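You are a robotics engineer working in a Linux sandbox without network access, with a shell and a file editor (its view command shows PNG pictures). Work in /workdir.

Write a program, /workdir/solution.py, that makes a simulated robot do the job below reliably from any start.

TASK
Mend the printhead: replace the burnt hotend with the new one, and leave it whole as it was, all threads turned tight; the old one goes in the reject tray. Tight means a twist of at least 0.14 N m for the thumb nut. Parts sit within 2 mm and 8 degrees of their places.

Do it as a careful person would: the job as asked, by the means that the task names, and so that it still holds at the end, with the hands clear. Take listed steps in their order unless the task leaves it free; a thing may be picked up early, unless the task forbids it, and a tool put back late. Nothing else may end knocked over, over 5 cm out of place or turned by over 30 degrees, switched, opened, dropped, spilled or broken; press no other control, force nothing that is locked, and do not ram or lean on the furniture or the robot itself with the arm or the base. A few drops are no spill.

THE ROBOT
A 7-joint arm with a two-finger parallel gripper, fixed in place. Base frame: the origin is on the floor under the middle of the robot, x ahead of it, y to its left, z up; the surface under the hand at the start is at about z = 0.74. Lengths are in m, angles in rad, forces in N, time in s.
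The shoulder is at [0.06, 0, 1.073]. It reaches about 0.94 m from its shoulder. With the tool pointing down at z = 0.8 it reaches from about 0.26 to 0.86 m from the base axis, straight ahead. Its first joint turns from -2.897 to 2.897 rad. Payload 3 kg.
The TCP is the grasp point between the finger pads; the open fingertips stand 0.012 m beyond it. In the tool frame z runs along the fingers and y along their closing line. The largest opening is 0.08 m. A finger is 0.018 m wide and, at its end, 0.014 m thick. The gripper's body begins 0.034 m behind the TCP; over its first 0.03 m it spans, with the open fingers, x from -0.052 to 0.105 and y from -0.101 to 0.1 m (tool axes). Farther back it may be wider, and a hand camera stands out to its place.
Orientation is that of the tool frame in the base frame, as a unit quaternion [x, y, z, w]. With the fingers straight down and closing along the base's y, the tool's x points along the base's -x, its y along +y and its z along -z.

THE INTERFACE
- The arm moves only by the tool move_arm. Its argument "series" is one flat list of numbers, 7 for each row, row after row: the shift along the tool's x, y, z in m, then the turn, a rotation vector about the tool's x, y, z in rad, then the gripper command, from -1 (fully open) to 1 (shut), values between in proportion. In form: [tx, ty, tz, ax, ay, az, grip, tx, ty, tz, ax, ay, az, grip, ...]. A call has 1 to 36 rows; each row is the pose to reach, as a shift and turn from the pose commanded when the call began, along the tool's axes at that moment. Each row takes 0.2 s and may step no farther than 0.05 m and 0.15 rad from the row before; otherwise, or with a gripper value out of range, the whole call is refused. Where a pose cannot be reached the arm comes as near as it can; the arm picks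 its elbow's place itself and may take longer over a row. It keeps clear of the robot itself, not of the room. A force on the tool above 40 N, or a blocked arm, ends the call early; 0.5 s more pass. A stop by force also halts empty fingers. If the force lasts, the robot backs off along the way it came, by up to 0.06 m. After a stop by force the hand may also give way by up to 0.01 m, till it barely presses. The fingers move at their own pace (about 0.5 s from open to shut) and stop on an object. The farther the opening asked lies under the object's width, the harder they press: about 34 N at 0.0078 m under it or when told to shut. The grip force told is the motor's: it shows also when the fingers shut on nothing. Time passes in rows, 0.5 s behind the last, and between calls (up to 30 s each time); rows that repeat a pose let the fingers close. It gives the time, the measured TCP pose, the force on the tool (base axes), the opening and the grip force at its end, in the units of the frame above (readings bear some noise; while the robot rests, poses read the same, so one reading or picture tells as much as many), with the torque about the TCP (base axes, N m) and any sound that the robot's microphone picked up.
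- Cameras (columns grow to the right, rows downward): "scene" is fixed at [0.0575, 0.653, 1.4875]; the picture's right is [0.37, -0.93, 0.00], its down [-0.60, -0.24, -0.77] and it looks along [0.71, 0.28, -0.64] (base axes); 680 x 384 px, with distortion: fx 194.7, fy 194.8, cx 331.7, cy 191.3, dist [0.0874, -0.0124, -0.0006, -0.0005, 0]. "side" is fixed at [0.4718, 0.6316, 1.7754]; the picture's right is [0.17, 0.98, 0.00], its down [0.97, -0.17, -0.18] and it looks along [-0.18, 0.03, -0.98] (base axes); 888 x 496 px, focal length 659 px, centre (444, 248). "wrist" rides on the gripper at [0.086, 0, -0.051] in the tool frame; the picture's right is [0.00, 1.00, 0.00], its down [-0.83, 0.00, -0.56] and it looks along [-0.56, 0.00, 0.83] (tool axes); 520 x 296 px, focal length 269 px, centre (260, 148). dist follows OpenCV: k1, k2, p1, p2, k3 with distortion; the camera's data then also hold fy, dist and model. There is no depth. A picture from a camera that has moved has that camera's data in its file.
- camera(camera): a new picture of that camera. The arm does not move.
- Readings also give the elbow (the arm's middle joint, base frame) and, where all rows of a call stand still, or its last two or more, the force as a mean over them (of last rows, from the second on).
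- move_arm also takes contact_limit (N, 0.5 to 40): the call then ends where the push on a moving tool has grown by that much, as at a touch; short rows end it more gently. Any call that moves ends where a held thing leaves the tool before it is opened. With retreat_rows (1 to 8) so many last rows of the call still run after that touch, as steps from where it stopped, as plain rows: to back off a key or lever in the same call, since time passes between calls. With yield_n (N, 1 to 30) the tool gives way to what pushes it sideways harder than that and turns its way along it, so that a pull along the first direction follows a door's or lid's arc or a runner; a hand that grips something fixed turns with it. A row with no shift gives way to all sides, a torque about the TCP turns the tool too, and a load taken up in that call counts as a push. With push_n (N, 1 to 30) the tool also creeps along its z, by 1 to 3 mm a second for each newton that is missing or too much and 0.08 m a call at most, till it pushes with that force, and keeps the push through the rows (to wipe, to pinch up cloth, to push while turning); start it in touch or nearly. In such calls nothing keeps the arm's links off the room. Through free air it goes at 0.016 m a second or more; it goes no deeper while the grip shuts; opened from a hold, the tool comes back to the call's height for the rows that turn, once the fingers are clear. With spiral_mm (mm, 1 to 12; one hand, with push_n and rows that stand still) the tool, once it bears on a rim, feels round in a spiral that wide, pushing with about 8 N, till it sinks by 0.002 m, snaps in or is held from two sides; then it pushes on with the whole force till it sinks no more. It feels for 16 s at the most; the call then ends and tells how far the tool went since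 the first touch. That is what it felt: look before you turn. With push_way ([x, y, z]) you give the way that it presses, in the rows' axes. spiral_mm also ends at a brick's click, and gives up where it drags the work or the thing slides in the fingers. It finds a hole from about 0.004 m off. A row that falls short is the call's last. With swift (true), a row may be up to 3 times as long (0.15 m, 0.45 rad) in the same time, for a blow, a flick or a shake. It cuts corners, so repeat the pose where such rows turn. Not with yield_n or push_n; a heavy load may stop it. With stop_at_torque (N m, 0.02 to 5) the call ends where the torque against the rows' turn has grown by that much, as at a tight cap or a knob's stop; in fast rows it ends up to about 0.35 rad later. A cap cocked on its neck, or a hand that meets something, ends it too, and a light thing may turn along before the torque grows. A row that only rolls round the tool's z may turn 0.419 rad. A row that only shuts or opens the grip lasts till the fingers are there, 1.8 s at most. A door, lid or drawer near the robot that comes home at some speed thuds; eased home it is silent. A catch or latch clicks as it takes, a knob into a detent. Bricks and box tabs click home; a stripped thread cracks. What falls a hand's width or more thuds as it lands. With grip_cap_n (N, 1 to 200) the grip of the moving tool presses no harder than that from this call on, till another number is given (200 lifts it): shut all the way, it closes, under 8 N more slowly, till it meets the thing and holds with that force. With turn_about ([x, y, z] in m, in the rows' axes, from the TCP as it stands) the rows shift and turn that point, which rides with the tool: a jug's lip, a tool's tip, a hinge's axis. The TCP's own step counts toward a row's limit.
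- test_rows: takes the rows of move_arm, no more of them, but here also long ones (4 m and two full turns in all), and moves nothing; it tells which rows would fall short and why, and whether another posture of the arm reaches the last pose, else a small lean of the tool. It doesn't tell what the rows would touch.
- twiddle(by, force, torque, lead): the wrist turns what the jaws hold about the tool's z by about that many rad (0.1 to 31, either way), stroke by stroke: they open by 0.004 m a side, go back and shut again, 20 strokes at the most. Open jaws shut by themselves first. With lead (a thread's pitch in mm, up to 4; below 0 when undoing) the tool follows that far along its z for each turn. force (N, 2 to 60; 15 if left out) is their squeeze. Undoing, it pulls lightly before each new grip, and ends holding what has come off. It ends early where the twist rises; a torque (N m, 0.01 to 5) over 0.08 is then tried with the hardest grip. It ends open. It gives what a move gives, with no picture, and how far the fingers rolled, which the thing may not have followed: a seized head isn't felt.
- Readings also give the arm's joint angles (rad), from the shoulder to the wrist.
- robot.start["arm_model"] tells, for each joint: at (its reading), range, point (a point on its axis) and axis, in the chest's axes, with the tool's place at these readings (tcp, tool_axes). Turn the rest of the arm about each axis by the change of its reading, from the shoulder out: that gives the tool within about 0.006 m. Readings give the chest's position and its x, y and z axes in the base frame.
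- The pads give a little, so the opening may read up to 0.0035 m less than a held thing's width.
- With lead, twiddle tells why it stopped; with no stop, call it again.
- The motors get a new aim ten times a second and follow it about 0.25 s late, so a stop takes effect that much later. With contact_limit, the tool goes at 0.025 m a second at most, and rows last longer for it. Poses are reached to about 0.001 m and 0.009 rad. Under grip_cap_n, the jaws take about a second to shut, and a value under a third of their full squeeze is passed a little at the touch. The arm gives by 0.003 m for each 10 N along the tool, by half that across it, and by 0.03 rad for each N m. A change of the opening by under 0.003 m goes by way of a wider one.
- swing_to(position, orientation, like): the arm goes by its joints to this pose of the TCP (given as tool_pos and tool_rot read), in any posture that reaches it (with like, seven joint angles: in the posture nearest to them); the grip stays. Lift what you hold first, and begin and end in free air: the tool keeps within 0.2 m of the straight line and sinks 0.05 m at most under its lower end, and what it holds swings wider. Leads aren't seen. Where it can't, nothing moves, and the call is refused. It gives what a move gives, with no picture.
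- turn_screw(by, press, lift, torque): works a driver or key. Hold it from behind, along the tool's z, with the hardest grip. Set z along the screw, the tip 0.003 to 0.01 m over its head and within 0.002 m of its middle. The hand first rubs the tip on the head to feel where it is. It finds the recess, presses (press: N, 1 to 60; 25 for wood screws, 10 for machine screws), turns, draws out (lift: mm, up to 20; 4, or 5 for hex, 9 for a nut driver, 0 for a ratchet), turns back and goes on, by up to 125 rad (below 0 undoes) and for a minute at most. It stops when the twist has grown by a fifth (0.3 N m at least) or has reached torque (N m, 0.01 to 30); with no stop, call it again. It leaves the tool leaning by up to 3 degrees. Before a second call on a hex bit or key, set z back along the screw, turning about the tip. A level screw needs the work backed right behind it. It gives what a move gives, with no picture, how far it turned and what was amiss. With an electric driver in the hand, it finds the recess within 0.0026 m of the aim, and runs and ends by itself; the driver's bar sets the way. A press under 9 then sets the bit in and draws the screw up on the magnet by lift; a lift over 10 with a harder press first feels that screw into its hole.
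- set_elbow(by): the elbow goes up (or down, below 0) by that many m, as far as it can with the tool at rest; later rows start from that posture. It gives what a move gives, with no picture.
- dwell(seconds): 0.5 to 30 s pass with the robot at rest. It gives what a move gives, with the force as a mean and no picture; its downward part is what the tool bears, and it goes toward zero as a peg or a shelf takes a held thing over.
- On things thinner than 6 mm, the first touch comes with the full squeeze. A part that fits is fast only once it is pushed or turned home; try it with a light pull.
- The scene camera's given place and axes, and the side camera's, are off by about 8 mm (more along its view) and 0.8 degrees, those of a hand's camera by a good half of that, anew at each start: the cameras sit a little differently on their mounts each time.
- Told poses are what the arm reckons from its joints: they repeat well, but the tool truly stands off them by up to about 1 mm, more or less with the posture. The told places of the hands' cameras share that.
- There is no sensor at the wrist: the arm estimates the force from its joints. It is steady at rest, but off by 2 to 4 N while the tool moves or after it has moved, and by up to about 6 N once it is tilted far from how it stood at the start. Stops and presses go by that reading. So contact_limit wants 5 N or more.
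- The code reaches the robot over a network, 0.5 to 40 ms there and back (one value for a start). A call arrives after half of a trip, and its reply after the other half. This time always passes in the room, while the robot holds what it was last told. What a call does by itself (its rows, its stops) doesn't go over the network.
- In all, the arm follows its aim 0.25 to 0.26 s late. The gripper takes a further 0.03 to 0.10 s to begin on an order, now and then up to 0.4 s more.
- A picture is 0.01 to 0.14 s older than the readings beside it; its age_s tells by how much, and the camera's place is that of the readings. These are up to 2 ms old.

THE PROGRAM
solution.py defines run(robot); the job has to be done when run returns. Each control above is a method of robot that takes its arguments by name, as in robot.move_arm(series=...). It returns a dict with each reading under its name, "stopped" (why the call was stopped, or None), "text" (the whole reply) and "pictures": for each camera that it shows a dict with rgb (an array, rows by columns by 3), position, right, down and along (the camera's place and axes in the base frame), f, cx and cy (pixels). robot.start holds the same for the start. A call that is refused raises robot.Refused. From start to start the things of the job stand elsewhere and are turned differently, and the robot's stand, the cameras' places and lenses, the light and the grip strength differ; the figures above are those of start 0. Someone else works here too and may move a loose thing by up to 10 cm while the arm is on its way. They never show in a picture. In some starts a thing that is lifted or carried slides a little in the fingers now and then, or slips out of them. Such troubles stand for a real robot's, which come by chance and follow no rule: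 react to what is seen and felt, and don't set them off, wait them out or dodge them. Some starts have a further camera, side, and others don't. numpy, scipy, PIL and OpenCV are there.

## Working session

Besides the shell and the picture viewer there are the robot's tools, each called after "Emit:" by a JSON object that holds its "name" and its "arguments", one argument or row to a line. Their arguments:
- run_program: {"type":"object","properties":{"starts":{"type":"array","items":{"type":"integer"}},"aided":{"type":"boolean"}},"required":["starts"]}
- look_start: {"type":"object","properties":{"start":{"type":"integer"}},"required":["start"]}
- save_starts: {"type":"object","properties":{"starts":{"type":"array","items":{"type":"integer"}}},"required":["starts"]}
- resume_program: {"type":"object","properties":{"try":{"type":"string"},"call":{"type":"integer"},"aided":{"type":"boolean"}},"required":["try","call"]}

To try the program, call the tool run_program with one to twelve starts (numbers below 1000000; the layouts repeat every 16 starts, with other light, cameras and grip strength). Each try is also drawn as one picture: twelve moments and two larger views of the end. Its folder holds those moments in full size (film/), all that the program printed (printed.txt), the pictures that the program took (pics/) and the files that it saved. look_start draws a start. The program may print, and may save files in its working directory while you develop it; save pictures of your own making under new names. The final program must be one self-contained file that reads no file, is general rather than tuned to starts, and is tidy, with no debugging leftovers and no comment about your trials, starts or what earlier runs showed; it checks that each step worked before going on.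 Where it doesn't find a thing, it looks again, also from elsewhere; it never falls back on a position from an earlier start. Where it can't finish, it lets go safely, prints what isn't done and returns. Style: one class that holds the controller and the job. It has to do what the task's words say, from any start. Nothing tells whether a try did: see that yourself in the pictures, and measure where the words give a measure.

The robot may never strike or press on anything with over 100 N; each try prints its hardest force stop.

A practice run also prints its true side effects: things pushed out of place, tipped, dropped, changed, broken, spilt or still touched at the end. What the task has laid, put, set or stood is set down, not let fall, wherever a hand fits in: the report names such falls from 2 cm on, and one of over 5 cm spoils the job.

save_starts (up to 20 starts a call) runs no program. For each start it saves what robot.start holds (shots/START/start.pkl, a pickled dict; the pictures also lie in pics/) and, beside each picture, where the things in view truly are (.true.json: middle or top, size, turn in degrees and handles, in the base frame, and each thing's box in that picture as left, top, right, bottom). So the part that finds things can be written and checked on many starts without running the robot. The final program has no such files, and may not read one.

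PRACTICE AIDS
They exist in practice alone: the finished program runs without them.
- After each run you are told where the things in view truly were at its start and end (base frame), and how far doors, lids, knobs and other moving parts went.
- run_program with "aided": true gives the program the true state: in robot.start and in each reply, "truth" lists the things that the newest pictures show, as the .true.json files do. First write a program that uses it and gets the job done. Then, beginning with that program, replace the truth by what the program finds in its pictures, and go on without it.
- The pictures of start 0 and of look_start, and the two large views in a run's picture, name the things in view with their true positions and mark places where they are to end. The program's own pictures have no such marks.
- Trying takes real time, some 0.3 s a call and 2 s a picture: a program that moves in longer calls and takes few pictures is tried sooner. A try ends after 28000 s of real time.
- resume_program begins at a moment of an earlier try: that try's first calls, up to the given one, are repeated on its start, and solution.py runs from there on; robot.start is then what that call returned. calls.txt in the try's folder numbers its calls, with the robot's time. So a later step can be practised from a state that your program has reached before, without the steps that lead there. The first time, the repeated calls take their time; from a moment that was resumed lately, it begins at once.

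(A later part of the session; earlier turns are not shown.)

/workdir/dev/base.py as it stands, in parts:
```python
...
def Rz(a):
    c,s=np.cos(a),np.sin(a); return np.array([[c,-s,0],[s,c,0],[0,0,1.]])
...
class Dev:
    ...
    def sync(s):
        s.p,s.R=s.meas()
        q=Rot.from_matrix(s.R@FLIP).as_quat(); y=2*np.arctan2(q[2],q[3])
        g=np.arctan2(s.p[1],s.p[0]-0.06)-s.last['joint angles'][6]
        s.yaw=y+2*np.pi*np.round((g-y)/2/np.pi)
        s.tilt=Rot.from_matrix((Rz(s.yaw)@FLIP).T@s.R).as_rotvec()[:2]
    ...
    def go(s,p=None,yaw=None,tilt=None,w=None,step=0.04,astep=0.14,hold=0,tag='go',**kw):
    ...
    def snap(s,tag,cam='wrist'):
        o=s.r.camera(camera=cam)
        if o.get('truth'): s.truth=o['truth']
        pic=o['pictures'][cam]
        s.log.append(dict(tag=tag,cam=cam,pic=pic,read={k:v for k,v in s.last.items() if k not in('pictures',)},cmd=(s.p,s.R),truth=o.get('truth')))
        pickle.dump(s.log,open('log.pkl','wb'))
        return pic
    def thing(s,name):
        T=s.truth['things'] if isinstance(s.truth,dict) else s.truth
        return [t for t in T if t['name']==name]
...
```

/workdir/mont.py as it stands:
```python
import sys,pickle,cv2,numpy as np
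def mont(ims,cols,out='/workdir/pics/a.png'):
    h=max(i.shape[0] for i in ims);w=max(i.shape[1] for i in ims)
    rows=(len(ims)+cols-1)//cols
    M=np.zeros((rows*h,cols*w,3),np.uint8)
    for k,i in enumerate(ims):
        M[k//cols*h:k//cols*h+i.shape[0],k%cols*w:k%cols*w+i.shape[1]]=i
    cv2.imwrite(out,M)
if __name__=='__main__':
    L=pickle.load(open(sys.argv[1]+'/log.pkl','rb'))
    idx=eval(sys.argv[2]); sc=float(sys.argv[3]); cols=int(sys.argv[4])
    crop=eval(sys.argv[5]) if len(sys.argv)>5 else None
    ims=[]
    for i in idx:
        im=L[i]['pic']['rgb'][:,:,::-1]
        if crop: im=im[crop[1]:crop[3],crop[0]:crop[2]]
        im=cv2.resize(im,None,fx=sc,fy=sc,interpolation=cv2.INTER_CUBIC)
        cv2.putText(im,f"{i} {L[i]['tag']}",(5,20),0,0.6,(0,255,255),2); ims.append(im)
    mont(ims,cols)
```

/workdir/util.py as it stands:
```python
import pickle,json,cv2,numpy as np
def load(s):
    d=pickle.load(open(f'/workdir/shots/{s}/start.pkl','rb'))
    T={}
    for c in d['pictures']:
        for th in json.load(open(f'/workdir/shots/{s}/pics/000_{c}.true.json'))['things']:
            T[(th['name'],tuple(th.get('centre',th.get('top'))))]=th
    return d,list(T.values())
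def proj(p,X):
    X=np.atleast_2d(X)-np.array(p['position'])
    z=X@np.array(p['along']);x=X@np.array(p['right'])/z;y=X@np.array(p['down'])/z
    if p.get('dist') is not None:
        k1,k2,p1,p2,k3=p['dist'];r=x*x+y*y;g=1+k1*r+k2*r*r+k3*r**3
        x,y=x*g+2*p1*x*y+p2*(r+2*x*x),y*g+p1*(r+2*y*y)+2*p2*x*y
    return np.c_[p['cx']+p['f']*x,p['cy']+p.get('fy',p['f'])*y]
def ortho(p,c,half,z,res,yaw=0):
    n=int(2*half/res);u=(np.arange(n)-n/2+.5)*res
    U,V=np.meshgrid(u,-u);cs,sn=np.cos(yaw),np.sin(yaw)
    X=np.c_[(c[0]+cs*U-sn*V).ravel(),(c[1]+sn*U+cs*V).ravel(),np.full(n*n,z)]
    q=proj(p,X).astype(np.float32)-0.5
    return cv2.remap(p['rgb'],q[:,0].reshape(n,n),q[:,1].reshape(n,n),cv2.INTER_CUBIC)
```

View /workdir/pics/a.png

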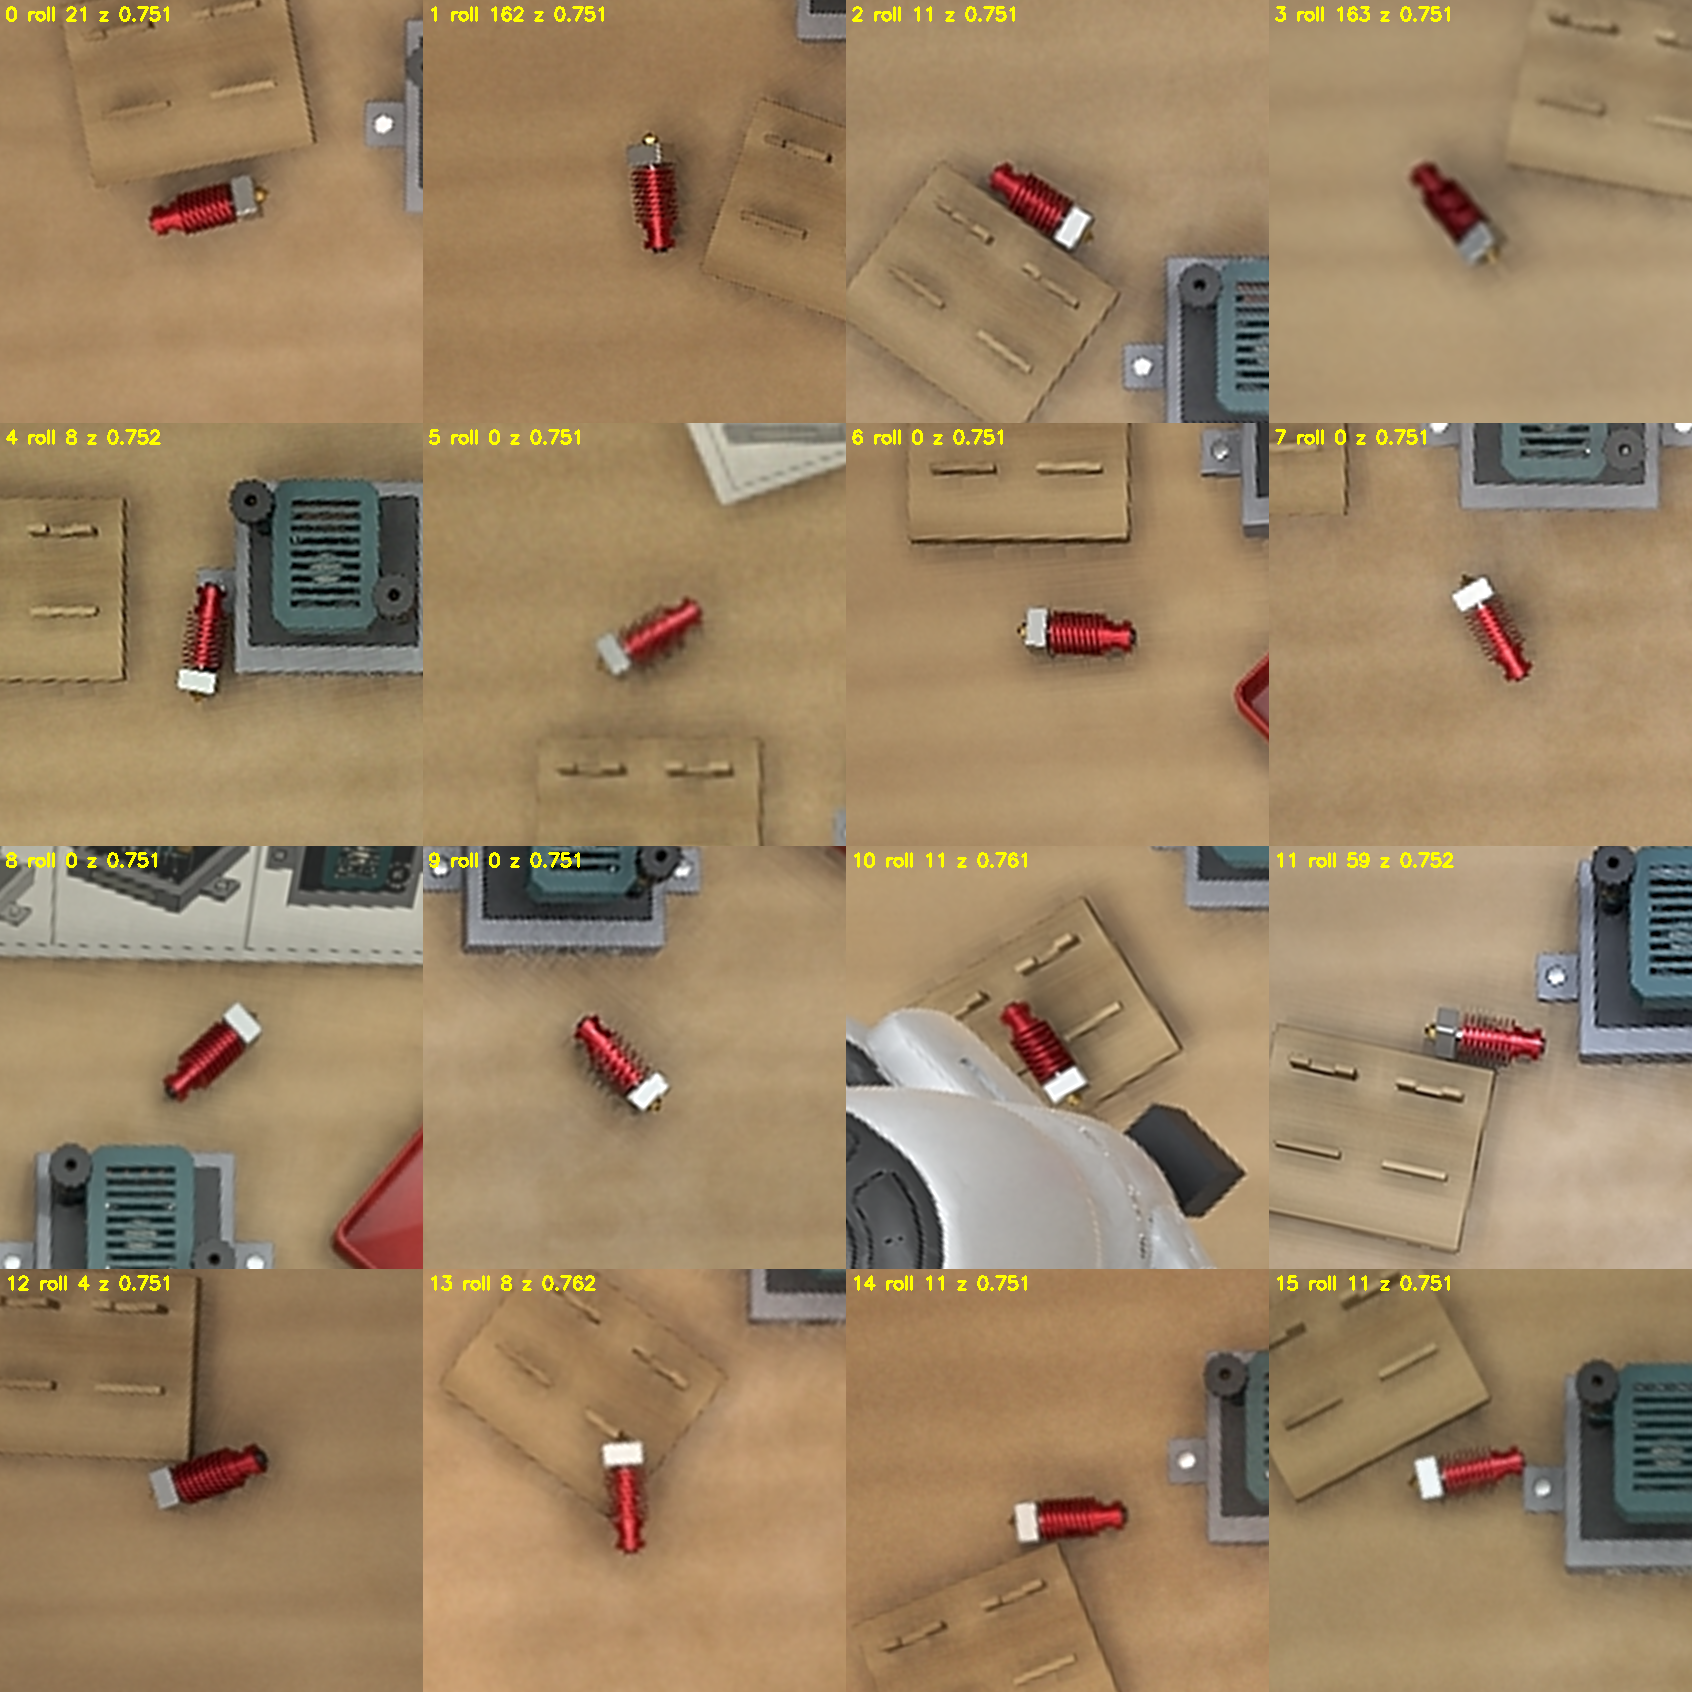

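```bash
cd /workdir; cat > dev/e10.py <<'E'
def run(robot):
    d=Dev(robot)
    def get(n):
        t=d.thing(n); return t[0] if t else None
    c=get('slatted cowl'); h=get('new hotend')
    yaw=np.radians(c['yaw']); C=np.array(c['centre']); C[2]=0
    H=lambda x,y,z: C+Rz(yaw)@np.array([x,y,z])
    psi=yaw+np.pi/2; az=np.arctan2(C[1],C[0]-0.06)
    def look(tag,X,y,pt,ds):
        try: d.look(tag,X,y,pt,ds)
        except RuntimeError: d.sync(); print('reach',tag)
    look('first',C+[0,0,0.76],az,0,0.30)
    look('map',H(-0.13,-0.06,0.74),psi,0.25,0.40)
    d.snap('side','side'); d.snap('scene','scene')
    look('map',H(0.13,-0.06,0.74),psi,0.25,0.40)
    look('map',H(0,0.05,0.74),psi,0.2,0.34)
    for a,pt,ds in((0,0.4,0.17),(0,0,0.17),(-1.2,0,0.17),(0,0,0.17),(1.4,0,0.17),(2.8,0,0.17)):
        look('cal',H(0,0,0.785),psi+a,pt,ds)
    d.snap('side','side'); d.snap('scene','scene')
    X=np.array(h['centre']); az=np.arctan2(X[1],X[0]-0.06)
    d.go(d.p+[0,0,0.04])
    for a,pt,ds in((1.5,0,0.22),(0,0,0.22),(-1.3,0,0.22)):
        look('hot',X,az+a,pt,ds)
    d.go(w=0.03,hold=2); d.snap('fingers')
E
cat dev/base.py dev/e10.py > solution.py
```

```text
(no output)
```

Emit:
{"name": "run_program", "arguments": {
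  "starts": [0,2,4,5,6,8,10,11,13,15,3,12],
  "aided": true
}}

```text
start 0: the program ran to its end; ended at 32 s after 32 calls; force stops 0; side effects: none; picture: runs/013_start0/film.png
truly, at the start (base frame, m): new hotend middle [0.261, 0.703, 0.751], turned 60.0 degrees; hotend clamp middle [0.42, 0.646, 0.783], turned -45.0 degrees; cooling fan middle [0.4, 0.627, 0.792], turned -45.0 degrees; slatted cowl middle [0.405, 0.631, 0.791], turned -45.0 degrees; thumb nut middle [0.397, 0.673, 0.8], turned -45.0 degrees; thumb nut middle [0.414, 0.591, 0.8], turned -45.0 degrees; head tray top [0.531, 0.504, 0.744], turned -148.0 degrees; planet gear middle [0.605, 0.414, 0.747], turned -11.0 degrees; planet gear middle [0.668, 0.371, 0.747], turned -28.0 degrees; planet gear middle [0.711, 0.308, 0.747], turned -45.0 degrees; reject tray middle [0.531, 0.504, 0.752], turned -148.0 degrees
truly, at the end (base frame, m): new hotend middle [0.261, 0.703, 0.751], turned 60.0 degrees; slatted cowl middle [0.405, 0.631, 0.791], turned -45.0 degrees; thumb nut middle [0.397, 0.673, 0.8], turned -45.0 degrees; head tray top [0.531, 0.504, 0.744], turned -148.0 degrees; hotend rest middle [0.3, 0.76, 0.752], turned -34.0 degrees; printhead leaflet middle [0.516, 0.88, 0.873], turned -59.0 degrees; reject tray middle [0.531, 0.504, 0.752], turned -148.0 degrees; levelling knob middle [-0.139, 0.585, 0.747], turned 45.0 degrees
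reach cal

start 2: the program ran to its end; ended at 29 s after 29 calls; force stops 0; side effects: none; picture: runs/013_start2/film.png
truly, at the start (base frame, m): new hotend middle [0.447, 0.765, 0.751], turned 11.0 degrees; hotend clamp middle [0.491, 0.646, 0.783], turned -45.0 degrees; cooling fan middle [0.471, 0.626, 0.792], turned -45.0 degrees; slatted cowl middle [0.476, 0.631, 0.791], turned -45.0 degrees; thumb nut middle [0.467, 0.672, 0.8], turned -45.0 degrees; thumb nut middle [0.484, 0.59, 0.8], turned -45.0 degrees; head tray top [0.606, 0.529, 0.744], turned -143.0 degrees; planet gear middle [0.675, 0.414, 0.747], turned -11.0 degrees; reject tray middle [0.606, 0.529, 0.752], turned -143.0 degrees
truly, at the end (base frame, m): new hotend middle [0.447, 0.765, 0.751], turned 11.0 degrees; hotend clamp middle [0.491, 0.646, 0.783], turned -45.0 degrees; cooling fan middle [0.471, 0.626, 0.792], turned -45.0 degrees; slatted cowl middle [0.476, 0.631, 0.791], turned -45.0 degrees; thumb nut middle [0.467, 0.672, 0.8], turned -45.0 degrees; thumb nut middle [0.484, 0.59, 0.8], turned -45.0 degrees; burnt hotend middle [0.475, 0.631, 0.776], turned -45.0 degrees; head tray top [0.606, 0.529, 0.744], turned -143.0 degrees; hotend rest middle [0.388, 0.756, 0.752], turned -82.0 degrees; reject tray middle [0.606, 0.529, 0.752], turned -143.0 degrees; printhead leaflet middle [0.779, 0.821, 0.873], turned -59.0 degrees; planet gear middle [0.675, 0.414, 0.747], turned -11.0 degrees
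reach cal
reach hot
reach hot
reach hot

start 4: the program ran to its end; ended at 32 s after 31 calls; force stops 0; side effects: none; picture: runs/013_start4/film.png
truly, at the start (base frame, m): new hotend middle [0.366, 0.689, 0.752], turned -55.0 degrees; hotend clamp middle [0.455, 0.682, 0.783], turned -45.0 degrees; cooling fan middle [0.436, 0.662, 0.792], turned -45.0 degrees; slatted cowl middle [0.441, 0.667, 0.791], turned -45.0 degrees; thumb nut middle [0.432, 0.708, 0.8], turned -45.0 degrees; thumb nut middle [0.449, 0.626, 0.8], turned -45.0 degrees; head tray top [0.51, 0.538, 0.744], turned -67.0 degrees; reject tray middle [0.51, 0.538, 0.752], turned -67.0 degrees; planet gear middle [0.64, 0.449, 0.747], turned -11.0 degrees; hotend rest middle [0.315, 0.781, 0.752], turned -45.0 degrees
truly, at the end (base frame, m): new hotend middle [0.366, 0.689, 0.752], turned -55.0 degrees; cooling fan middle [0.436, 0.662, 0.792], turned -45.0 degrees; slatted cowl middle [0.441, 0.667, 0.791], turned -45.0 degrees; thumb nut middle [0.432, 0.708, 0.8], turned -45.0 degrees; thumb nut middle [0.449, 0.626, 0.8], turned -45.0 degrees; head tray top [0.51, 0.538, 0.744], turned -67.0 degrees; hotend rest middle [0.315, 0.781, 0.752], turned -45.0 degrees; reject tray middle [0.51, 0.538, 0.752], turned -67.0 degrees; printhead leaflet middle [0.652, 0.844, 0.873], turned -37.0 degrees; planet gear middle [0.64, 0.449, 0.747], turned -11.0 degrees
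reach map
reach cal

start 5: the program ran to its end; ended at 28 s after 29 calls; force stops 0; side effects: none; picture: runs/013_start5/film.png
truly, at the start (base frame, m): new hotend middle [0.874, 0.33, 0.751], turned -148.0 degrees; hotend clamp middle [0.804, 0.16, 0.783], turned -90.0 degrees; cooling fan middle [0.776, 0.16, 0.792], turned -90.0 degrees; slatted cowl middle [0.783, 0.16, 0.791], turned -90.0 degrees; thumb nut middle [0.806, 0.195, 0.8], turned -90.0 degrees; thumb nut middle [0.76, 0.125, 0.8], turned -90.0 degrees; head tray top [0.727, 0.032, 0.744], turned -102.0 degrees; levelling knob middle [0.365, 0.512, 0.747], turned 0.0 degrees; levelling knob middle [0.28, 0.512, 0.747], turned 0.0 degrees; levelling knob middle [0.365, 0.592, 0.747], turned 0.0 degrees; levelling knob middle [0.28, 0.592, 0.747], turned 0.0 degrees
truly, at the end (base frame, m): new hotend middle [0.874, 0.33, 0.751], turned -148.0 degrees; hotend clamp middle [0.804, 0.16, 0.783], turned -90.0 degrees; cooling fan middle [0.776, 0.16, 0.792], turned -90.0 degrees; slatted cowl middle [0.783, 0.16, 0.791], turned -90.0 degrees; thumb nut middle [0.806, 0.195, 0.8], turned -90.0 degrees; thumb nut middle [0.76, 0.125, 0.8], turned -90.0 degrees; burnt hotend middle [0.782, 0.16, 0.776], turned -90.0 degrees; head tray top [0.727, 0.032, 0.744], turned -102.0 degrees; hotend rest middle [0.775, 0.33, 0.752], turned -90.0 degrees; reject tray middle [0.727, 0.032, 0.752], turned -102.0 degrees; printhead leaflet middle [1.106, 0.126, 0.873], turned -71.0 degrees; planet gear middle [0.77, -0.135, 0.747], turned -56.0 degrees
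reach cal
reach hot
reach hot
reach hot

start 6: the program ran to its end; ended at 33 s after 33 calls; force stops 0; side effects: none; picture: runs/013_start6/film.png
truly, at the start (base frame, m): new hotend middle [0.627, 0.149, 0.751], turned 176.0 degrees; hotend clamp middle [0.754, 0.01, 0.783], turned -90.0 degrees; cooling fan middle [0.726, 0.01, 0.792], turned -90.0 degrees; slatted cowl middle [0.733, 0.01, 0.791], turned -90.0 degrees; thumb nut middle [0.756, 0.045, 0.8], turned -90.0 degrees; thumb nut middle [0.71, -0.025, 0.8], turned -90.0 degrees; burnt hotend middle [0.732, 0.01, 0.776], turned -90.0 degrees; head tray top [0.602, -0.004, 0.744], turned -46.0 degrees; levelling knob middle [0.315, 0.362, 0.747], turned 0.0 degrees; levelling knob middle [0.315, 0.442, 0.747], turned 0.0 degrees; rail wheel middle [0.37, 0.518, 0.745], turned 0.0 degrees; rail wheel middle [0.315, 0.518, 0.745], turned 0.0 degrees; levelling knob middle [0.23, 0.442, 0.747], turned 0.0 degrees; rail wheel middle [0.26, 0.518, 0.745], turned 0.0 degrees; tall bed spacer middle [0.358, 0.58, 0.749], turned 0.0 degrees; short bed spacer middle [0.308, 0.58, 0.747], turned 0.0 degrees
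truly, at the end (base frame, m): new hotend middle [0.627, 0.149, 0.751], turned 176.0 degrees; slatted cowl middle [0.733, 0.01, 0.791], turned -90.0 degrees; thumb nut middle [0.756, 0.045, 0.8], turned -90.0 degrees; thumb nut middle [0.71, -0.025, 0.8], turned -90.0 degrees; burnt hotend middle [0.732, 0.01, 0.776], turned -90.0 degrees; head tray top [0.602, -0.004, 0.744], turned -46.0 degrees; hotend rest middle [0.725, 0.18, 0.752], turned -90.0 degrees; reject tray middle [0.602, -0.004, 0.752], turned -46.0 degrees; printhead leaflet middle [0.925, 0.045, 0.873], turned -84.0 degrees; levelling knob middle [0.315, 0.362, 0.747], turned 0.0 degrees; levelling knob middle [0.315, 0.442, 0.747], turned 0.0 degrees; rail wheel middle [0.37, 0.518, 0.745], turned 0.0 degrees; levelling knob middle [0.23, 0.362, 0.747], turned 0.0 degrees

start 8: the program ran to its end; ended at 32 s after 33 calls; force stops 0; side effects: none; picture: runs/013_start8/film.png
truly, at the start (base frame, m): new hotend middle [0.47, 0.567, 0.751], turned 88.0 degrees; hotend clamp middle [0.385, 0.54, 0.783], turned -45.0 degrees; cooling fan middle [0.365, 0.521, 0.792], turned -45.0 degrees; slatted cowl middle [0.37, 0.525, 0.791], turned -45.0 degrees; thumb nut middle [0.361, 0.566, 0.8], turned -45.0 degrees; thumb nut middle [0.378, 0.484, 0.8], turned -45.0 degrees; head tray top [0.506, 0.419, 0.744], turned -175.0 degrees; reject tray middle [0.506, 0.419, 0.752], turned -175.0 degrees; planet gear middle [0.569, 0.308, 0.747], turned -11.0 degrees; planet gear middle [0.633, 0.265, 0.747], turned -28.0 degrees
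truly, at the end (base frame, m): new hotend middle [0.47, 0.567, 0.751], turned 88.0 degrees; hotend clamp middle [0.385, 0.54, 0.783], turned -45.0 degrees; cooling fan middle [0.365, 0.521, 0.792], turned -45.0 degrees; slatted cowl middle [0.37, 0.525, 0.791], turned -45.0 degrees; thumb nut middle [0.361, 0.566, 0.8], turned -45.0 degrees; thumb nut middle [0.378, 0.484, 0.8], turned -45.0 degrees; burnt hotend middle [0.369, 0.525, 0.776], turned -45.0 degrees; head tray top [0.506, 0.419, 0.744], turned -175.0 degrees; printhead leaflet middle [0.517, 0.731, 0.873], turned -46.0 degrees; reject tray middle [0.506, 0.419, 0.752], turned -175.0 degrees; hotend rest middle [0.244, 0.64, 0.752], turned -45.0 degrees; planet gear middle [0.569, 0.308, 0.747], turned -11.0 degrees; ring gear middle [0.725, 0.35, 0.747], turned -45.0 degrees; planet gear middle [0.633, 0.265, 0.747], turned -28.0 degrees

start 10: the program ran to its end; ended at 32 s after 32 calls; force stops 0; side effects: none; picture: runs/013_start10/film.png
truly, at the start (base frame, m): new hotend middle [0.331, 0.591, 0.761], turned -10.0 degrees; hotend clamp middle [0.526, 0.611, 0.783], turned -45.0 degrees; cooling fan middle [0.506, 0.591, 0.792], turned -45.0 degrees; slatted cowl middle [0.511, 0.596, 0.791], turned -45.0 degrees; thumb nut middle [0.503, 0.637, 0.8], turned -45.0 degrees; thumb nut middle [0.52, 0.555, 0.8], turned -45.0 degrees; head tray top [0.599, 0.464, 0.744], turned -53.0 degrees; hotend rest middle [0.336, 0.606, 0.752], turned -12.0 degrees; reject tray middle [0.599, 0.464, 0.752], turned -53.0 degrees
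truly, at the end (base frame, m): new hotend middle [0.331, 0.591, 0.761], turned -10.0 degrees; hotend clamp middle [0.526, 0.611, 0.783], turned -45.0 degrees; slatted cowl middle [0.511, 0.596, 0.791], turned -45.0 degrees; thumb nut middle [0.503, 0.637, 0.8], turned -45.0 degrees; thumb nut middle [0.52, 0.555, 0.8], turned -45.0 degrees; burnt hotend middle [0.511, 0.596, 0.776], turned -45.0 degrees; head tray top [0.599, 0.464, 0.744], turned -53.0 degrees; hotend rest middle [0.336, 0.606, 0.752], turned -12.0 degrees; levelling knob middle [-0.033, 0.549, 0.747], turned 45.0 degrees; reject tray middle [0.599, 0.464, 0.752], turned -53.0 degrees; levelling knob middle [-0.09, 0.606, 0.747], turned 45.0 degrees; levelling knob middle [-0.093, 0.489, 0.747], turned 45.0 degrees; rail wheel middle [-0.105, 0.699, 0.745], turned 45.0 degrees
reach cal

start 11: the program ran to its end; ended at 32 s after 32 calls; force stops 0; side effects: none; picture: runs/013_start11/film.png
truly, at the start (base frame, m): new hotend middle [0.269, 0.708, 0.752], turned -148.0 degrees; hotend clamp middle [0.385, 0.682, 0.783], turned -45.0 degrees; cooling fan middle [0.365, 0.662, 0.792], turned -45.0 degrees; slatted cowl middle [0.37, 0.667, 0.791], turned -45.0 degrees; thumb nut middle [0.361, 0.708, 0.8], turned -45.0 degrees; thumb nut middle [0.378, 0.626, 0.8], turned -45.0 degrees; head tray top [0.399, 0.531, 0.744], turned -166.0 degrees; reject tray middle [0.399, 0.531, 0.752], turned -166.0 degrees; planet gear middle [0.569, 0.449, 0.747], turned -11.0 degrees; planet gear middle [0.633, 0.407, 0.747], turned -28.0 degrees; planet gear middle [0.675, 0.343, 0.747], turned -45.0 degrees
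truly, at the end (base frame, m): new hotend middle [0.269, 0.708, 0.752], turned -148.0 degrees; hotend clamp middle [0.385, 0.682, 0.783], turned -45.0 degrees; cooling fan middle [0.365, 0.662, 0.792], turned -45.0 degrees; slatted cowl middle [0.37, 0.667, 0.791], turned -45.0 degrees; thumb nut middle [0.361, 0.708, 0.8], turned -45.0 degrees; thumb nut middle [0.378, 0.626, 0.8], turned -45.0 degrees; head tray top [0.399, 0.531, 0.744], turned -166.0 degrees; hotend rest middle [0.19, 0.716, 0.752], turned -57.0 degrees; reject tray middle [0.399, 0.531, 0.752], turned -166.0 degrees; printhead leaflet middle [0.548, 0.944, 0.873], turned -37.0 degrees; planet gear middle [0.569, 0.449, 0.747], turned -11.0 degrees
reach cal

start 13: the program ran to its end; ended at 32 s after 33 calls; force stops 0; side effects: none; picture: runs/013_start13/film.png
truly, at the start (base frame, m): new hotend middle [0.259, 0.507, 0.762], turned 139.0 degrees; hotend clamp middle [0.455, 0.54, 0.783], turned -45.0 degrees; cooling fan middle [0.435, 0.521, 0.792], turned -45.0 degrees; slatted cowl middle [0.44, 0.525, 0.791], turned -45.0 degrees; thumb nut middle [0.432, 0.566, 0.8], turned -45.0 degrees; thumb nut middle [0.449, 0.484, 0.8], turned -45.0 degrees; head tray top [0.567, 0.494, 0.744], turned -35.0 degrees; levelling knob middle [-0.104, 0.479, 0.747], turned 45.0 degrees; levelling knob middle [-0.164, 0.419, 0.747], turned 45.0 degrees; levelling knob middle [-0.161, 0.535, 0.747], turned 45.0 degrees; hotend rest middle [0.285, 0.564, 0.752], turned -83.0 degrees; levelling knob middle [-0.221, 0.475, 0.747], turned 45.0 degrees; rail wheel middle [-0.175, 0.628, 0.745], turned 45.0 degrees; rail wheel middle [-0.214, 0.589, 0.745], turned 45.0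 degrees; rail wheel middle [-0.253, 0.55, 0.745], turned 45.0 degrees
truly, at the end (base frame, m): new hotend middle [0.259, 0.507, 0.762], turned 139.0 degrees; hotend clamp middle [0.455, 0.54, 0.783], turned -45.0 degrees; cooling fan middle [0.435, 0.521, 0.792], turned -45.0 degrees; slatted cowl middle [0.44, 0.525, 0.791], turned -45.0 degrees; thumb nut middle [0.432, 0.566, 0.8], turned -45.0 degrees; thumb nut middle [0.449, 0.484, 0.8], turned -45.0 degrees; burnt hotend middle [0.44, 0.525, 0.776], turned -45.0 degrees; head tray top [0.567, 0.494, 0.744], turned -35.0 degrees; hotend rest middle [0.285, 0.564, 0.752], turned -83.0 degrees; levelling knob middle [-0.104, 0.479, 0.747], turned 45.0 degrees; reject tray middle [0.567, 0.494, 0.752], turned -35.0 degrees; levelling knob middle [-0.161, 0.535, 0.747], turned 45.0 degrees; levelling knob middle [-0.164, 0.419, 0.747], turned 45.0 degrees; printhead leaflet middle [0.617, 0.702, 0.873], turned -46.0 degrees; rail wheel middle [-0.175, 0.628, 0.745], turned 45.0 degrees

start 15: the program ran to its end; ended at 36 s after 32 calls; force stops 0; side effects: none; picture: runs/013_start15/film.png
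truly, at the start (base frame, m): new hotend middle [0.437, 0.669, 0.751], turned -123.0 degrees; hotend clamp middle [0.526, 0.611, 0.783], turned -45.0 degrees; cooling fan middle [0.506, 0.591, 0.792], turned -45.0 degrees; slatted cowl middle [0.511, 0.596, 0.791], turned -45.0 degrees; thumb nut middle [0.503, 0.637, 0.8], turned -45.0 degrees; thumb nut middle [0.52, 0.555, 0.8], turned -45.0 degrees; head tray top [0.631, 0.469, 0.744], turned -149.0 degrees
truly, at the end (base frame, m): new hotend middle [0.437, 0.669, 0.751], turned -123.0 degrees; hotend clamp middle [0.526, 0.611, 0.783], turned -45.0 degrees; cooling fan middle [0.506, 0.591, 0.792], turned -45.0 degrees; slatted cowl middle [0.511, 0.596, 0.791], turned -45.0 degrees; thumb nut middle [0.503, 0.637, 0.8], turned -45.0 degrees; thumb nut middle [0.52, 0.555, 0.8], turned -45.0 degrees; head tray top [0.631, 0.469, 0.744], turned -149.0 degrees; hotend rest middle [0.433, 0.75, 0.752], turned -17.0 degrees; reject tray middle [0.631, 0.469, 0.752], turned -149.0 degrees; printhead leaflet middle [0.763, 0.802, 0.873], turned -48.0 degrees
reach cal

start 3: the program ran to its end; ended at 30 s after 30 calls; force stops 0; side effects: none; picture: runs/013_start3/film.png
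truly, at the start (base frame, m): new hotend middle [0.343, 0.773, 0.751], turned 175.0 degrees; hotend clamp middle [0.526, 0.611, 0.783], turned -45.0 degrees; cooling fan middle [0.506, 0.591, 0.792], turned -45.0 degrees; slatted cowl middle [0.511, 0.596, 0.791], turned -45.0 degrees; thumb nut middle [0.503, 0.637, 0.8], turned -45.0 degrees; thumb nut middle [0.52, 0.555, 0.8], turned -45.0 degrees; head tray top [0.516, 0.413, 0.744], turned -49.0 degrees; reject tray middle [0.516, 0.413, 0.752], turned -49.0 degrees; hotend rest middle [0.45, 0.756, 0.752], turned -55.0 degrees
truly, at the end (base frame, m): new hotend middle [0.343, 0.773, 0.751], turned 175.0 degrees; cooling fan middle [0.506, 0.591, 0.792], turned -45.0 degrees; slatted cowl middle [0.511, 0.596, 0.791], turned -45.0 degrees; thumb nut middle [0.503, 0.637, 0.8], turned -45.0 degrees; burnt hotend middle [0.511, 0.596, 0.776], turned -45.0 degrees; head tray top [0.516, 0.413, 0.744], turned -49.0 degrees; hotend rest middle [0.45, 0.756, 0.752], turned -55.0 degrees; printhead leaflet middle [0.716, 0.788, 0.873], turned -40.0 degrees; levelling knob middle [-0.033, 0.549, 0.747], turned 45.0 degrees; reject tray middle [0.516, 0.413, 0.752], turned -49.0 degrees; rail wheel middle [-0.105, 0.699, 0.745], turned 45.0 degrees
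reach cal
reach hot
reach hot

start 12: the program ran to its end; ended at 32 s after 33 calls; force stops 0; side effects: none; picture: runs/013_start12/film.png
truly, at the start (base frame, m): new hotend middle [0.216, 0.476, 0.751], turned -115.0 degrees; hotend clamp middle [0.42, 0.576, 0.783], turned -45.0 degrees; cooling fan middle [0.4, 0.556, 0.792], turned -45.0 degrees; slatted cowl middle [0.405, 0.561, 0.791], turned -45.0 degrees; thumb nut middle [0.397, 0.602, 0.8], turned -45.0 degrees; thumb nut middle [0.414, 0.52, 0.8], turned -45.0 degrees; head tray top [0.478, 0.388, 0.744], turned -28.0 degrees; hotend rest middle [0.21, 0.564, 0.752], turned -47.0 degrees; levelling knob middle [-0.139, 0.514, 0.747], turned 45.0 degrees
truly, at the end (base frame, m): new hotend middle [0.216, 0.476, 0.751], turned -115.0 degrees; hotend clamp middle [0.42, 0.576, 0.783], turned -45.0 degrees; cooling fan middle [0.4, 0.556, 0.792], turned -45.0 degrees; slatted cowl middle [0.405, 0.561, 0.791], turned -45.0 degrees; thumb nut middle [0.397, 0.602, 0.8], turned -45.0 degrees; thumb nut middle [0.414, 0.52, 0.8], turned -45.0 degrees; head tray top [0.478, 0.388, 0.744], turned -28.0 degrees; hotend rest middle [0.21, 0.564, 0.752], turned -47.0 degrees; reject tray middle [0.478, 0.388, 0.752], turned -28.0 degrees; levelling knob middle [-0.139, 0.514, 0.747], turned 45.0 degrees; levelling knob middle [-0.199, 0.454, 0.747], turned 45.0 degrees; levelling knob middle [-0.196, 0.571, 0.747], turned 45.0 degrees
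```

```bash
cd /workdir; ls -la --time-style=full-iso runs | tail -14
```

```text
drwxr-xr-x  4 agent agent 4096 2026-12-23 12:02:44.172227559 +0000 011_start7
drwxr-xr-x  4 agent agent 4096 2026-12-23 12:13:22.780200277 +0000 012_start7
drwxr-xr-x  4 agent agent 4096 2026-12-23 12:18:37.628186826 +0000 013_start0
drwxr-xr-x  4 agent agent 4096 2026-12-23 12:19:33.324184447 +0000 013_start10
drwxr-xr-x  4 agent agent 4096 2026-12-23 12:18:44.256186543 +0000 013_start11
drwxr-xr-x  4 agent agent 4096 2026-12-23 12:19:09.692185456 +0000 013_start12
drwxr-xr-x  4 agent agent 4096 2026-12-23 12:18:45.384186495 +0000 013_start13
drwxr-xr-x  4 agent agent 4096 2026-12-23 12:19:39.220184195 +0000 013_start15
drwxr-xr-x  4 agent agent 4096 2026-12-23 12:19:33.696184431 +0000 013_start2
drwxr-xr-x  4 agent agent 4096 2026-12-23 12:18:41.268186670 +0000 013_start3
drwxr-xr-x  4 agent agent 4096 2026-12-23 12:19:37.824184254 +0000 013_start4
drwxr-xr-x  4 agent agent 4096 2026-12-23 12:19:08.100185524 +0000 013_start5
drwxr-xr-x  4 agent agent 4096 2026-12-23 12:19:09.008185485 +0000 013_start6
drwxr-xr-x  4 agent agent 4096 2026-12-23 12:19:06.776185581 +0000 013_start8
```

```bash
cd /workdir; python3 - <<'E'
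from util import *
import pprint
for s in (0,5):
    d,T=load(s)
    print(d['arm_model']); print({k:v for k,v in d.items() if k not in('pictures','arm_model','text')})
for s in range(16):
    d,T=load(s)
    r=lambda t:round(float(np.hypot(t['centre'][0]-0.06,t['centre'][1])),3)
    print(s,[ (t['name'][:9],r(t)) for t in T if t['name'] in('thumb nut','new hotend','hotend clamp','reject tray')],d['tool_pos'],d['joint angles'])
E
grep -h "reach" runs/013_start*/moves.txt | cut -c1-600 | head -8
```

```text
{'at': [0.47752, -0.37594, 0.01152, 2.53439, 0.00506, 0.98402, 0.48555], 'range': [[-2.86234, 2.86234], [-1.72788, 1.72788], [-2.86234, 2.86234], [0.10472, 3.03687], [-2.86234, 2.86234], [-0.57596, 3.12414], [-3.64774, 2.07694]], 'point': [[0.06, 0.0, 0.0], [0.06, 0.0, 0.0], [-0.0431, -0.0533, 0.2939], [0.0247, -0.0172, 0.3242], [0.3476, 0.1536, 0.18], [0.3476, 0.1536, 0.18], [0.4254, 0.1946, 0.0729]], 'axis': [[0.0, 0.0, 1.0], [-0.4596, 0.8881, 0.0], [-0.3261, -0.1688, 0.9301], [-0.469, 0.8832, -0.0042], [0.7362, 0.3883, -0.5544], [-0.4666, 0.8845, 0.0], [-0.0006, -0.0004, -1.0]], 'slides': [False, False, False, False, False, False, False], 'tcp': [0.4253, 0.1946, -0.0271], 'tool_axes': [[-1.0, 0.0002, 0.0006], [0.0002, 1.0, -0.0004], [-0.0006, -0.0004, -1.0]]}
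{'stopped': None, 'time': 0.0, 'tool_pos': [0.4253, 0.1946, 1.0461], 'tool_rot': [0.0, 1.0, 0.0, 0.0], 'contact_force': [0.0, 0.0, 0.0], 'moment': [0.0, 0.0, 0.0], 'width': 0.08, 'gripper_force': 0.0, 'joint angles': [0.478, -0.375, 0.012, 2.534, 0.005, 0.984, 0.485], 'elbow': [0.0251, -0.0171, 1.3969], 'chest position': [0.0, -0.0002, 1.0731], 'chest axes': [[1.0, 0.0002, 0.0], [-0.0002, 1.0, 0.0], [0.0, 0.0, 1.0]]}
{'at': [0.85207, -0.33231, 0.00489, 2.36126, 0.00175, 1.113, 0.85608], 'range': [[-2.86234, 2.86234], [-1.72788, 1.72788], [-2.86234, 2.86234], [0.10472, 3.03687], [-2.86234, 2.86234], [-0.57596, 3.12414], [-3.64774, 2.07694]], 'point': [[0.06, 0.0, 0.0], [0.06, 0.0, 0.0], [-0.0079, -0.0776, 0.2987], [0.0432, -0.0186, 0.3256], [0.2927, 0.2691, 0.2298], [0.2927, 0.2691, 0.2298], [0.3504, 0.3356, 0.1227]], 'axis': [[0.0, 0.0, 1.0], [-0.7527, 0.6584, 0.0], [-0.2148, -0.2455, 0.9453], [-0.7557, 0.6549, -0.0016], [0.5879, 0.6773, -0.4423], [-0.7552, 0.6555, 0.0], [-0.0002, -0.0003, -1.0]], 'slides': [False, False, False, False, False, False, False], 'tcp': [0.3504, 0.3355, 0.0227], 'tool_axes': [[-1.0, 0.0001, 0.0002], [0.0001, 1.0, -0.0003], [-0.0002, -0.0003, -1.0]]}
{'stopped': None, 'time': 0.0, 'tool_pos': [0.3503, 0.3355, 1.0958], 'tool_rot': [0.0, 1.0, 0.0, 0.0], 'contact_force': [0.0, 0.0, 0.0], 'moment': [0.0, 0.0, 0.0], 'width': 0.08, 'gripper_force': 0.0, 'joint angles': [0.852, -0.332, 0.005, 2.361, 0.002, 1.114, 0.857], 'elbow': [0.0429, -0.019, 1.3992], 'chest position': [0.0, 0.0001, 1.0731], 'chest axes': [[1.0, 0.0, 0.0], [0.0, 1.0, 0.0], [0.0, 0.0, 1.0]]}
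0 [('new hoten', 0.731), ('hotend cl', 0.74), ('thumb nut', 0.753), ('thumb nut', 0.689), ('reject tr', 0.69)] [0.4253, 0.1946, 1.0461] [0.478, -0.375, 0.012, 2.534, 0.005, 0.984, 0.485]
1 [('new hoten', 0.536), ('hotend cl', 0.63), ('thumb nut', 0.641), ('thumb nut', 0.579)] [-0.0731, 0.4591, 1.0366] [0.808, -0.314, 1.002, 2.344, 0.318, 0.995, 1.611]
2 [('new hoten', 0.857), ('hotend cl', 0.777), ('thumb nut', 0.786), ('thumb nut', 0.727), ('reject tr', 0.76)] [0.4251, 0.2854, 1.0703] [0.634, -0.25, 0.028, 2.347, 0.009, 1.042, 0.656]
3 [('new hoten', 0.823), ('hotend cl', 0.768), ('thumb nut', 0.776), ('thumb nut', 0.721), ('reject tr', 0.615)] [0.3429, 0.4426, 1.0407] [1.0, -0.033, 0.002, 2.19, 0.0, 0.986, 1.002]
4 [('new hoten', 0.754), ('hotend cl', 0.788), ('thumb nut', 0.8), ('thumb nut', 0.737), ('reject tr', 0.701)] [0.3155, 0.432, 1.0169] [1.014, -0.07, 0.023, 2.3, 0.003, 0.913, 1.035]
5 [('new hoten', 0.878), ('hotend cl', 0.761), ('thumb nut', 0.771), ('thumb nut', 0.711)] [0.3503, 0.3355, 1.0958] [0.852, -0.332, 0.005, 2.361, 0.002, 1.114, 0.857]
6 [('new hoten', 0.586), ('hotend cl', 0.694), ('thumb nut', 0.697), ('thumb nut', 0.65)] [0.3638, 0.3944, 1.0368] [0.906, -0.108, 0.009, 2.288, 0.002, 0.962, 0.915]
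7 [('new hoten', 0.561), ('hotend cl', 0.694), ('thumb nut', 0.697), ('thumb nut', 0.65)] [0.3819, 0.382, 1.0838] [0.871, -0.152, 0.0, 2.211, 0.0, 1.082, 0.871]
8 [('new hoten', 0.7), ('hotend cl', 0.63), ('thumb nut', 0.641), ('thumb nut', 0.579), ('reject tr', 0.612)] [0.3889, 0.2903, 1.0853] [0.717, -0.34, 0.005, 2.396, 0.002, 1.084, 0.721]
9 [('new hoten', 0.603), ('hotend cl', 0.74), ('thumb nut', 0.752), ('thumb nut', 0.688), ('reject tr', 0.737)] [0.3719, 0.4183, 1.042] [0.92, -0.045, 0.01, 2.201, 0.0, 0.986, 0.93]
10 [('new hoten', 0.65), ('hotend cl', 0.768), ('thumb nut', 0.776), ('thumb nut', 0.721), ('reject tr', 0.711)] [0.3607, 0.4287, 1.0461] [0.953, -0.045, 0.007, 2.19, 0.002, 0.995, 0.958]
11 [('new hoten', 0.738), ('hotend cl', 0.755), ('thumb nut', 0.769), ('thumb nut', 0.702), ('reject tr', 0.63)] [0.376, 0.3068, 1.0296] [0.761, -0.271, 0.009, 2.482, 0.003, 0.932, 0.768]
12 [('new hoten', 0.501), ('hotend cl', 0.679), ('thumb nut', 0.69), ('thumb nut', 0.629)] [0.1179, 0.4677, 1.0919] [1.279, -0.248, 0.159, 2.285, 0.044, 1.101, 1.412]
13 [('new hoten', 0.545), ('hotend cl', 0.669), ('thumb nut', 0.677), ('thumb nut', 0.621)] [0.0635, 0.4025, 1.02] [1.23, -0.396, 0.328, 2.602, 0.157, 0.923, 1.44]
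14 [('new hoten', 0.73), ('hotend cl', 0.74), ('thumb nut', 0.752), ('thumb nut', 0.688)] [0.114, 0.4156, 1.0664] [1.337, -0.386, 0.098, 2.487, 0.044, 1.038, 1.407]
15 [('new hoten', 0.768), ('hotend cl', 0.768), ('thumb nut', 0.776), ('thumb nut', 0.721)] [0.4395, 0.2056, 1.0624] [0.466, -0.34, 0.028, 2.457, 0.01, 1.023, 0.487]
go t 10.0 [0.4158, 0.6416, 0.9054] F [0.4, 1.4, 0.4] M [-0.18, -0.09, -0.08] w 0.08 0.1 j7 0.295 ['out of reach, approached as far as the arm can: row 3 (row 3: the arm is stretched; short by 0.007 m and 0.017 rad)']
go t 9.2 [0.5102, 0.5963, 0.9634] F [1.3, 0.5, 0.0] M [-0.06, 0.18, 0.05] w 0.08 0.0 j7 0.14 ['out of reach, approached as far as the arm can: row 1 (row 1: the arm is stretched; short by 0.005 m and 0.0 rad)']
go t 9.6 [0.3754, 0.6731, 0.9343] F [0.4, -1.1, -1.6] M [0.13, 0.05, -0.03] w 0.08 0.0 j7 0.351 ['out of reach, approached as far as the arm can: row 2 (row 2: the arm is stretched; short by 0.005 m and 0.0 rad)']
go t 11.7 [0.5105, 0.5956, 0.9633] F [0.4, -1.0, -0.6] M [0.15, 0.1, 0.03] w 0.08 0.2 j7 0.164 ['out of reach, approached as far as the arm can: row 1 (row 1: the arm is stretched; short by 0.004 m and 0.0 rad)']
go t 9.7 [0.4725, 0.6277, 0.9783] F [-0.3, 2.2, 1.5] M [-0.26, -0.04, 0.09] w 0.0799 0.1 j7 0.225 ['out of reach, approached as far as the arm can: row 1 (row 1: the arm is stretched; short by 0.02 m and 0.035 rad)']
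go t 25.0 [0.4803, 0.6876, 0.8984] F [-1.8, -0.1, 0.0] M [0.09, -0.24, 0.11] w 0.0799 0.1 j7 -2.019 ['out of reach, approached as far as the arm can: row 5 (row 5: the arm is stretched; short by 0.017 m and 0.122 rad)']
go t 26.6 [0.4651, 0.6972, 0.8934] F [-0.1, 1.3, 1.2] M [-0.04, 0.02, 0.15] w 0.0799 0.0 j7 -1.487 ['out of reach, approached as far as the arm can: row 5 (row 5: the arm is stretched; short by 0.005 m and 0.14 rad)']
go t 27.5 [0.4622, 0.6988, 0.8937] F [0.5, -0.3, 1.0] M [0.13, 0.06, 0.02] w 0.0799 0.0 j7 -1.36 ['out of reach, approached as far as the arm can: row 2 (row 2: the arm is stretched; short by 0.006 m and 0.14 rad)']
```

```bash
cd /workdir; python3 - <<'E'
import pickle,cv2,numpy as np
from mont import mont
ims=[]
for s in (0,2,5,6,8,10,13):
    L=pickle.load(open(f'runs/013_start{s}/log.pkl','rb'))
    for l in [l for l in L if l['tag'] in('first','map')][:4]:
        im=cv2.resize(l['pic']['rgb'][:,:,::-1],None,fx=0.85,fy=0.85,interpolation=cv2.INTER_AREA); cv2.putText(im,f"{s} {l['tag']}",(5,20),0,0.6,(0,255,255),2); ims.append(im)
mont(ims,4)
E
```

```text
(no output)
```

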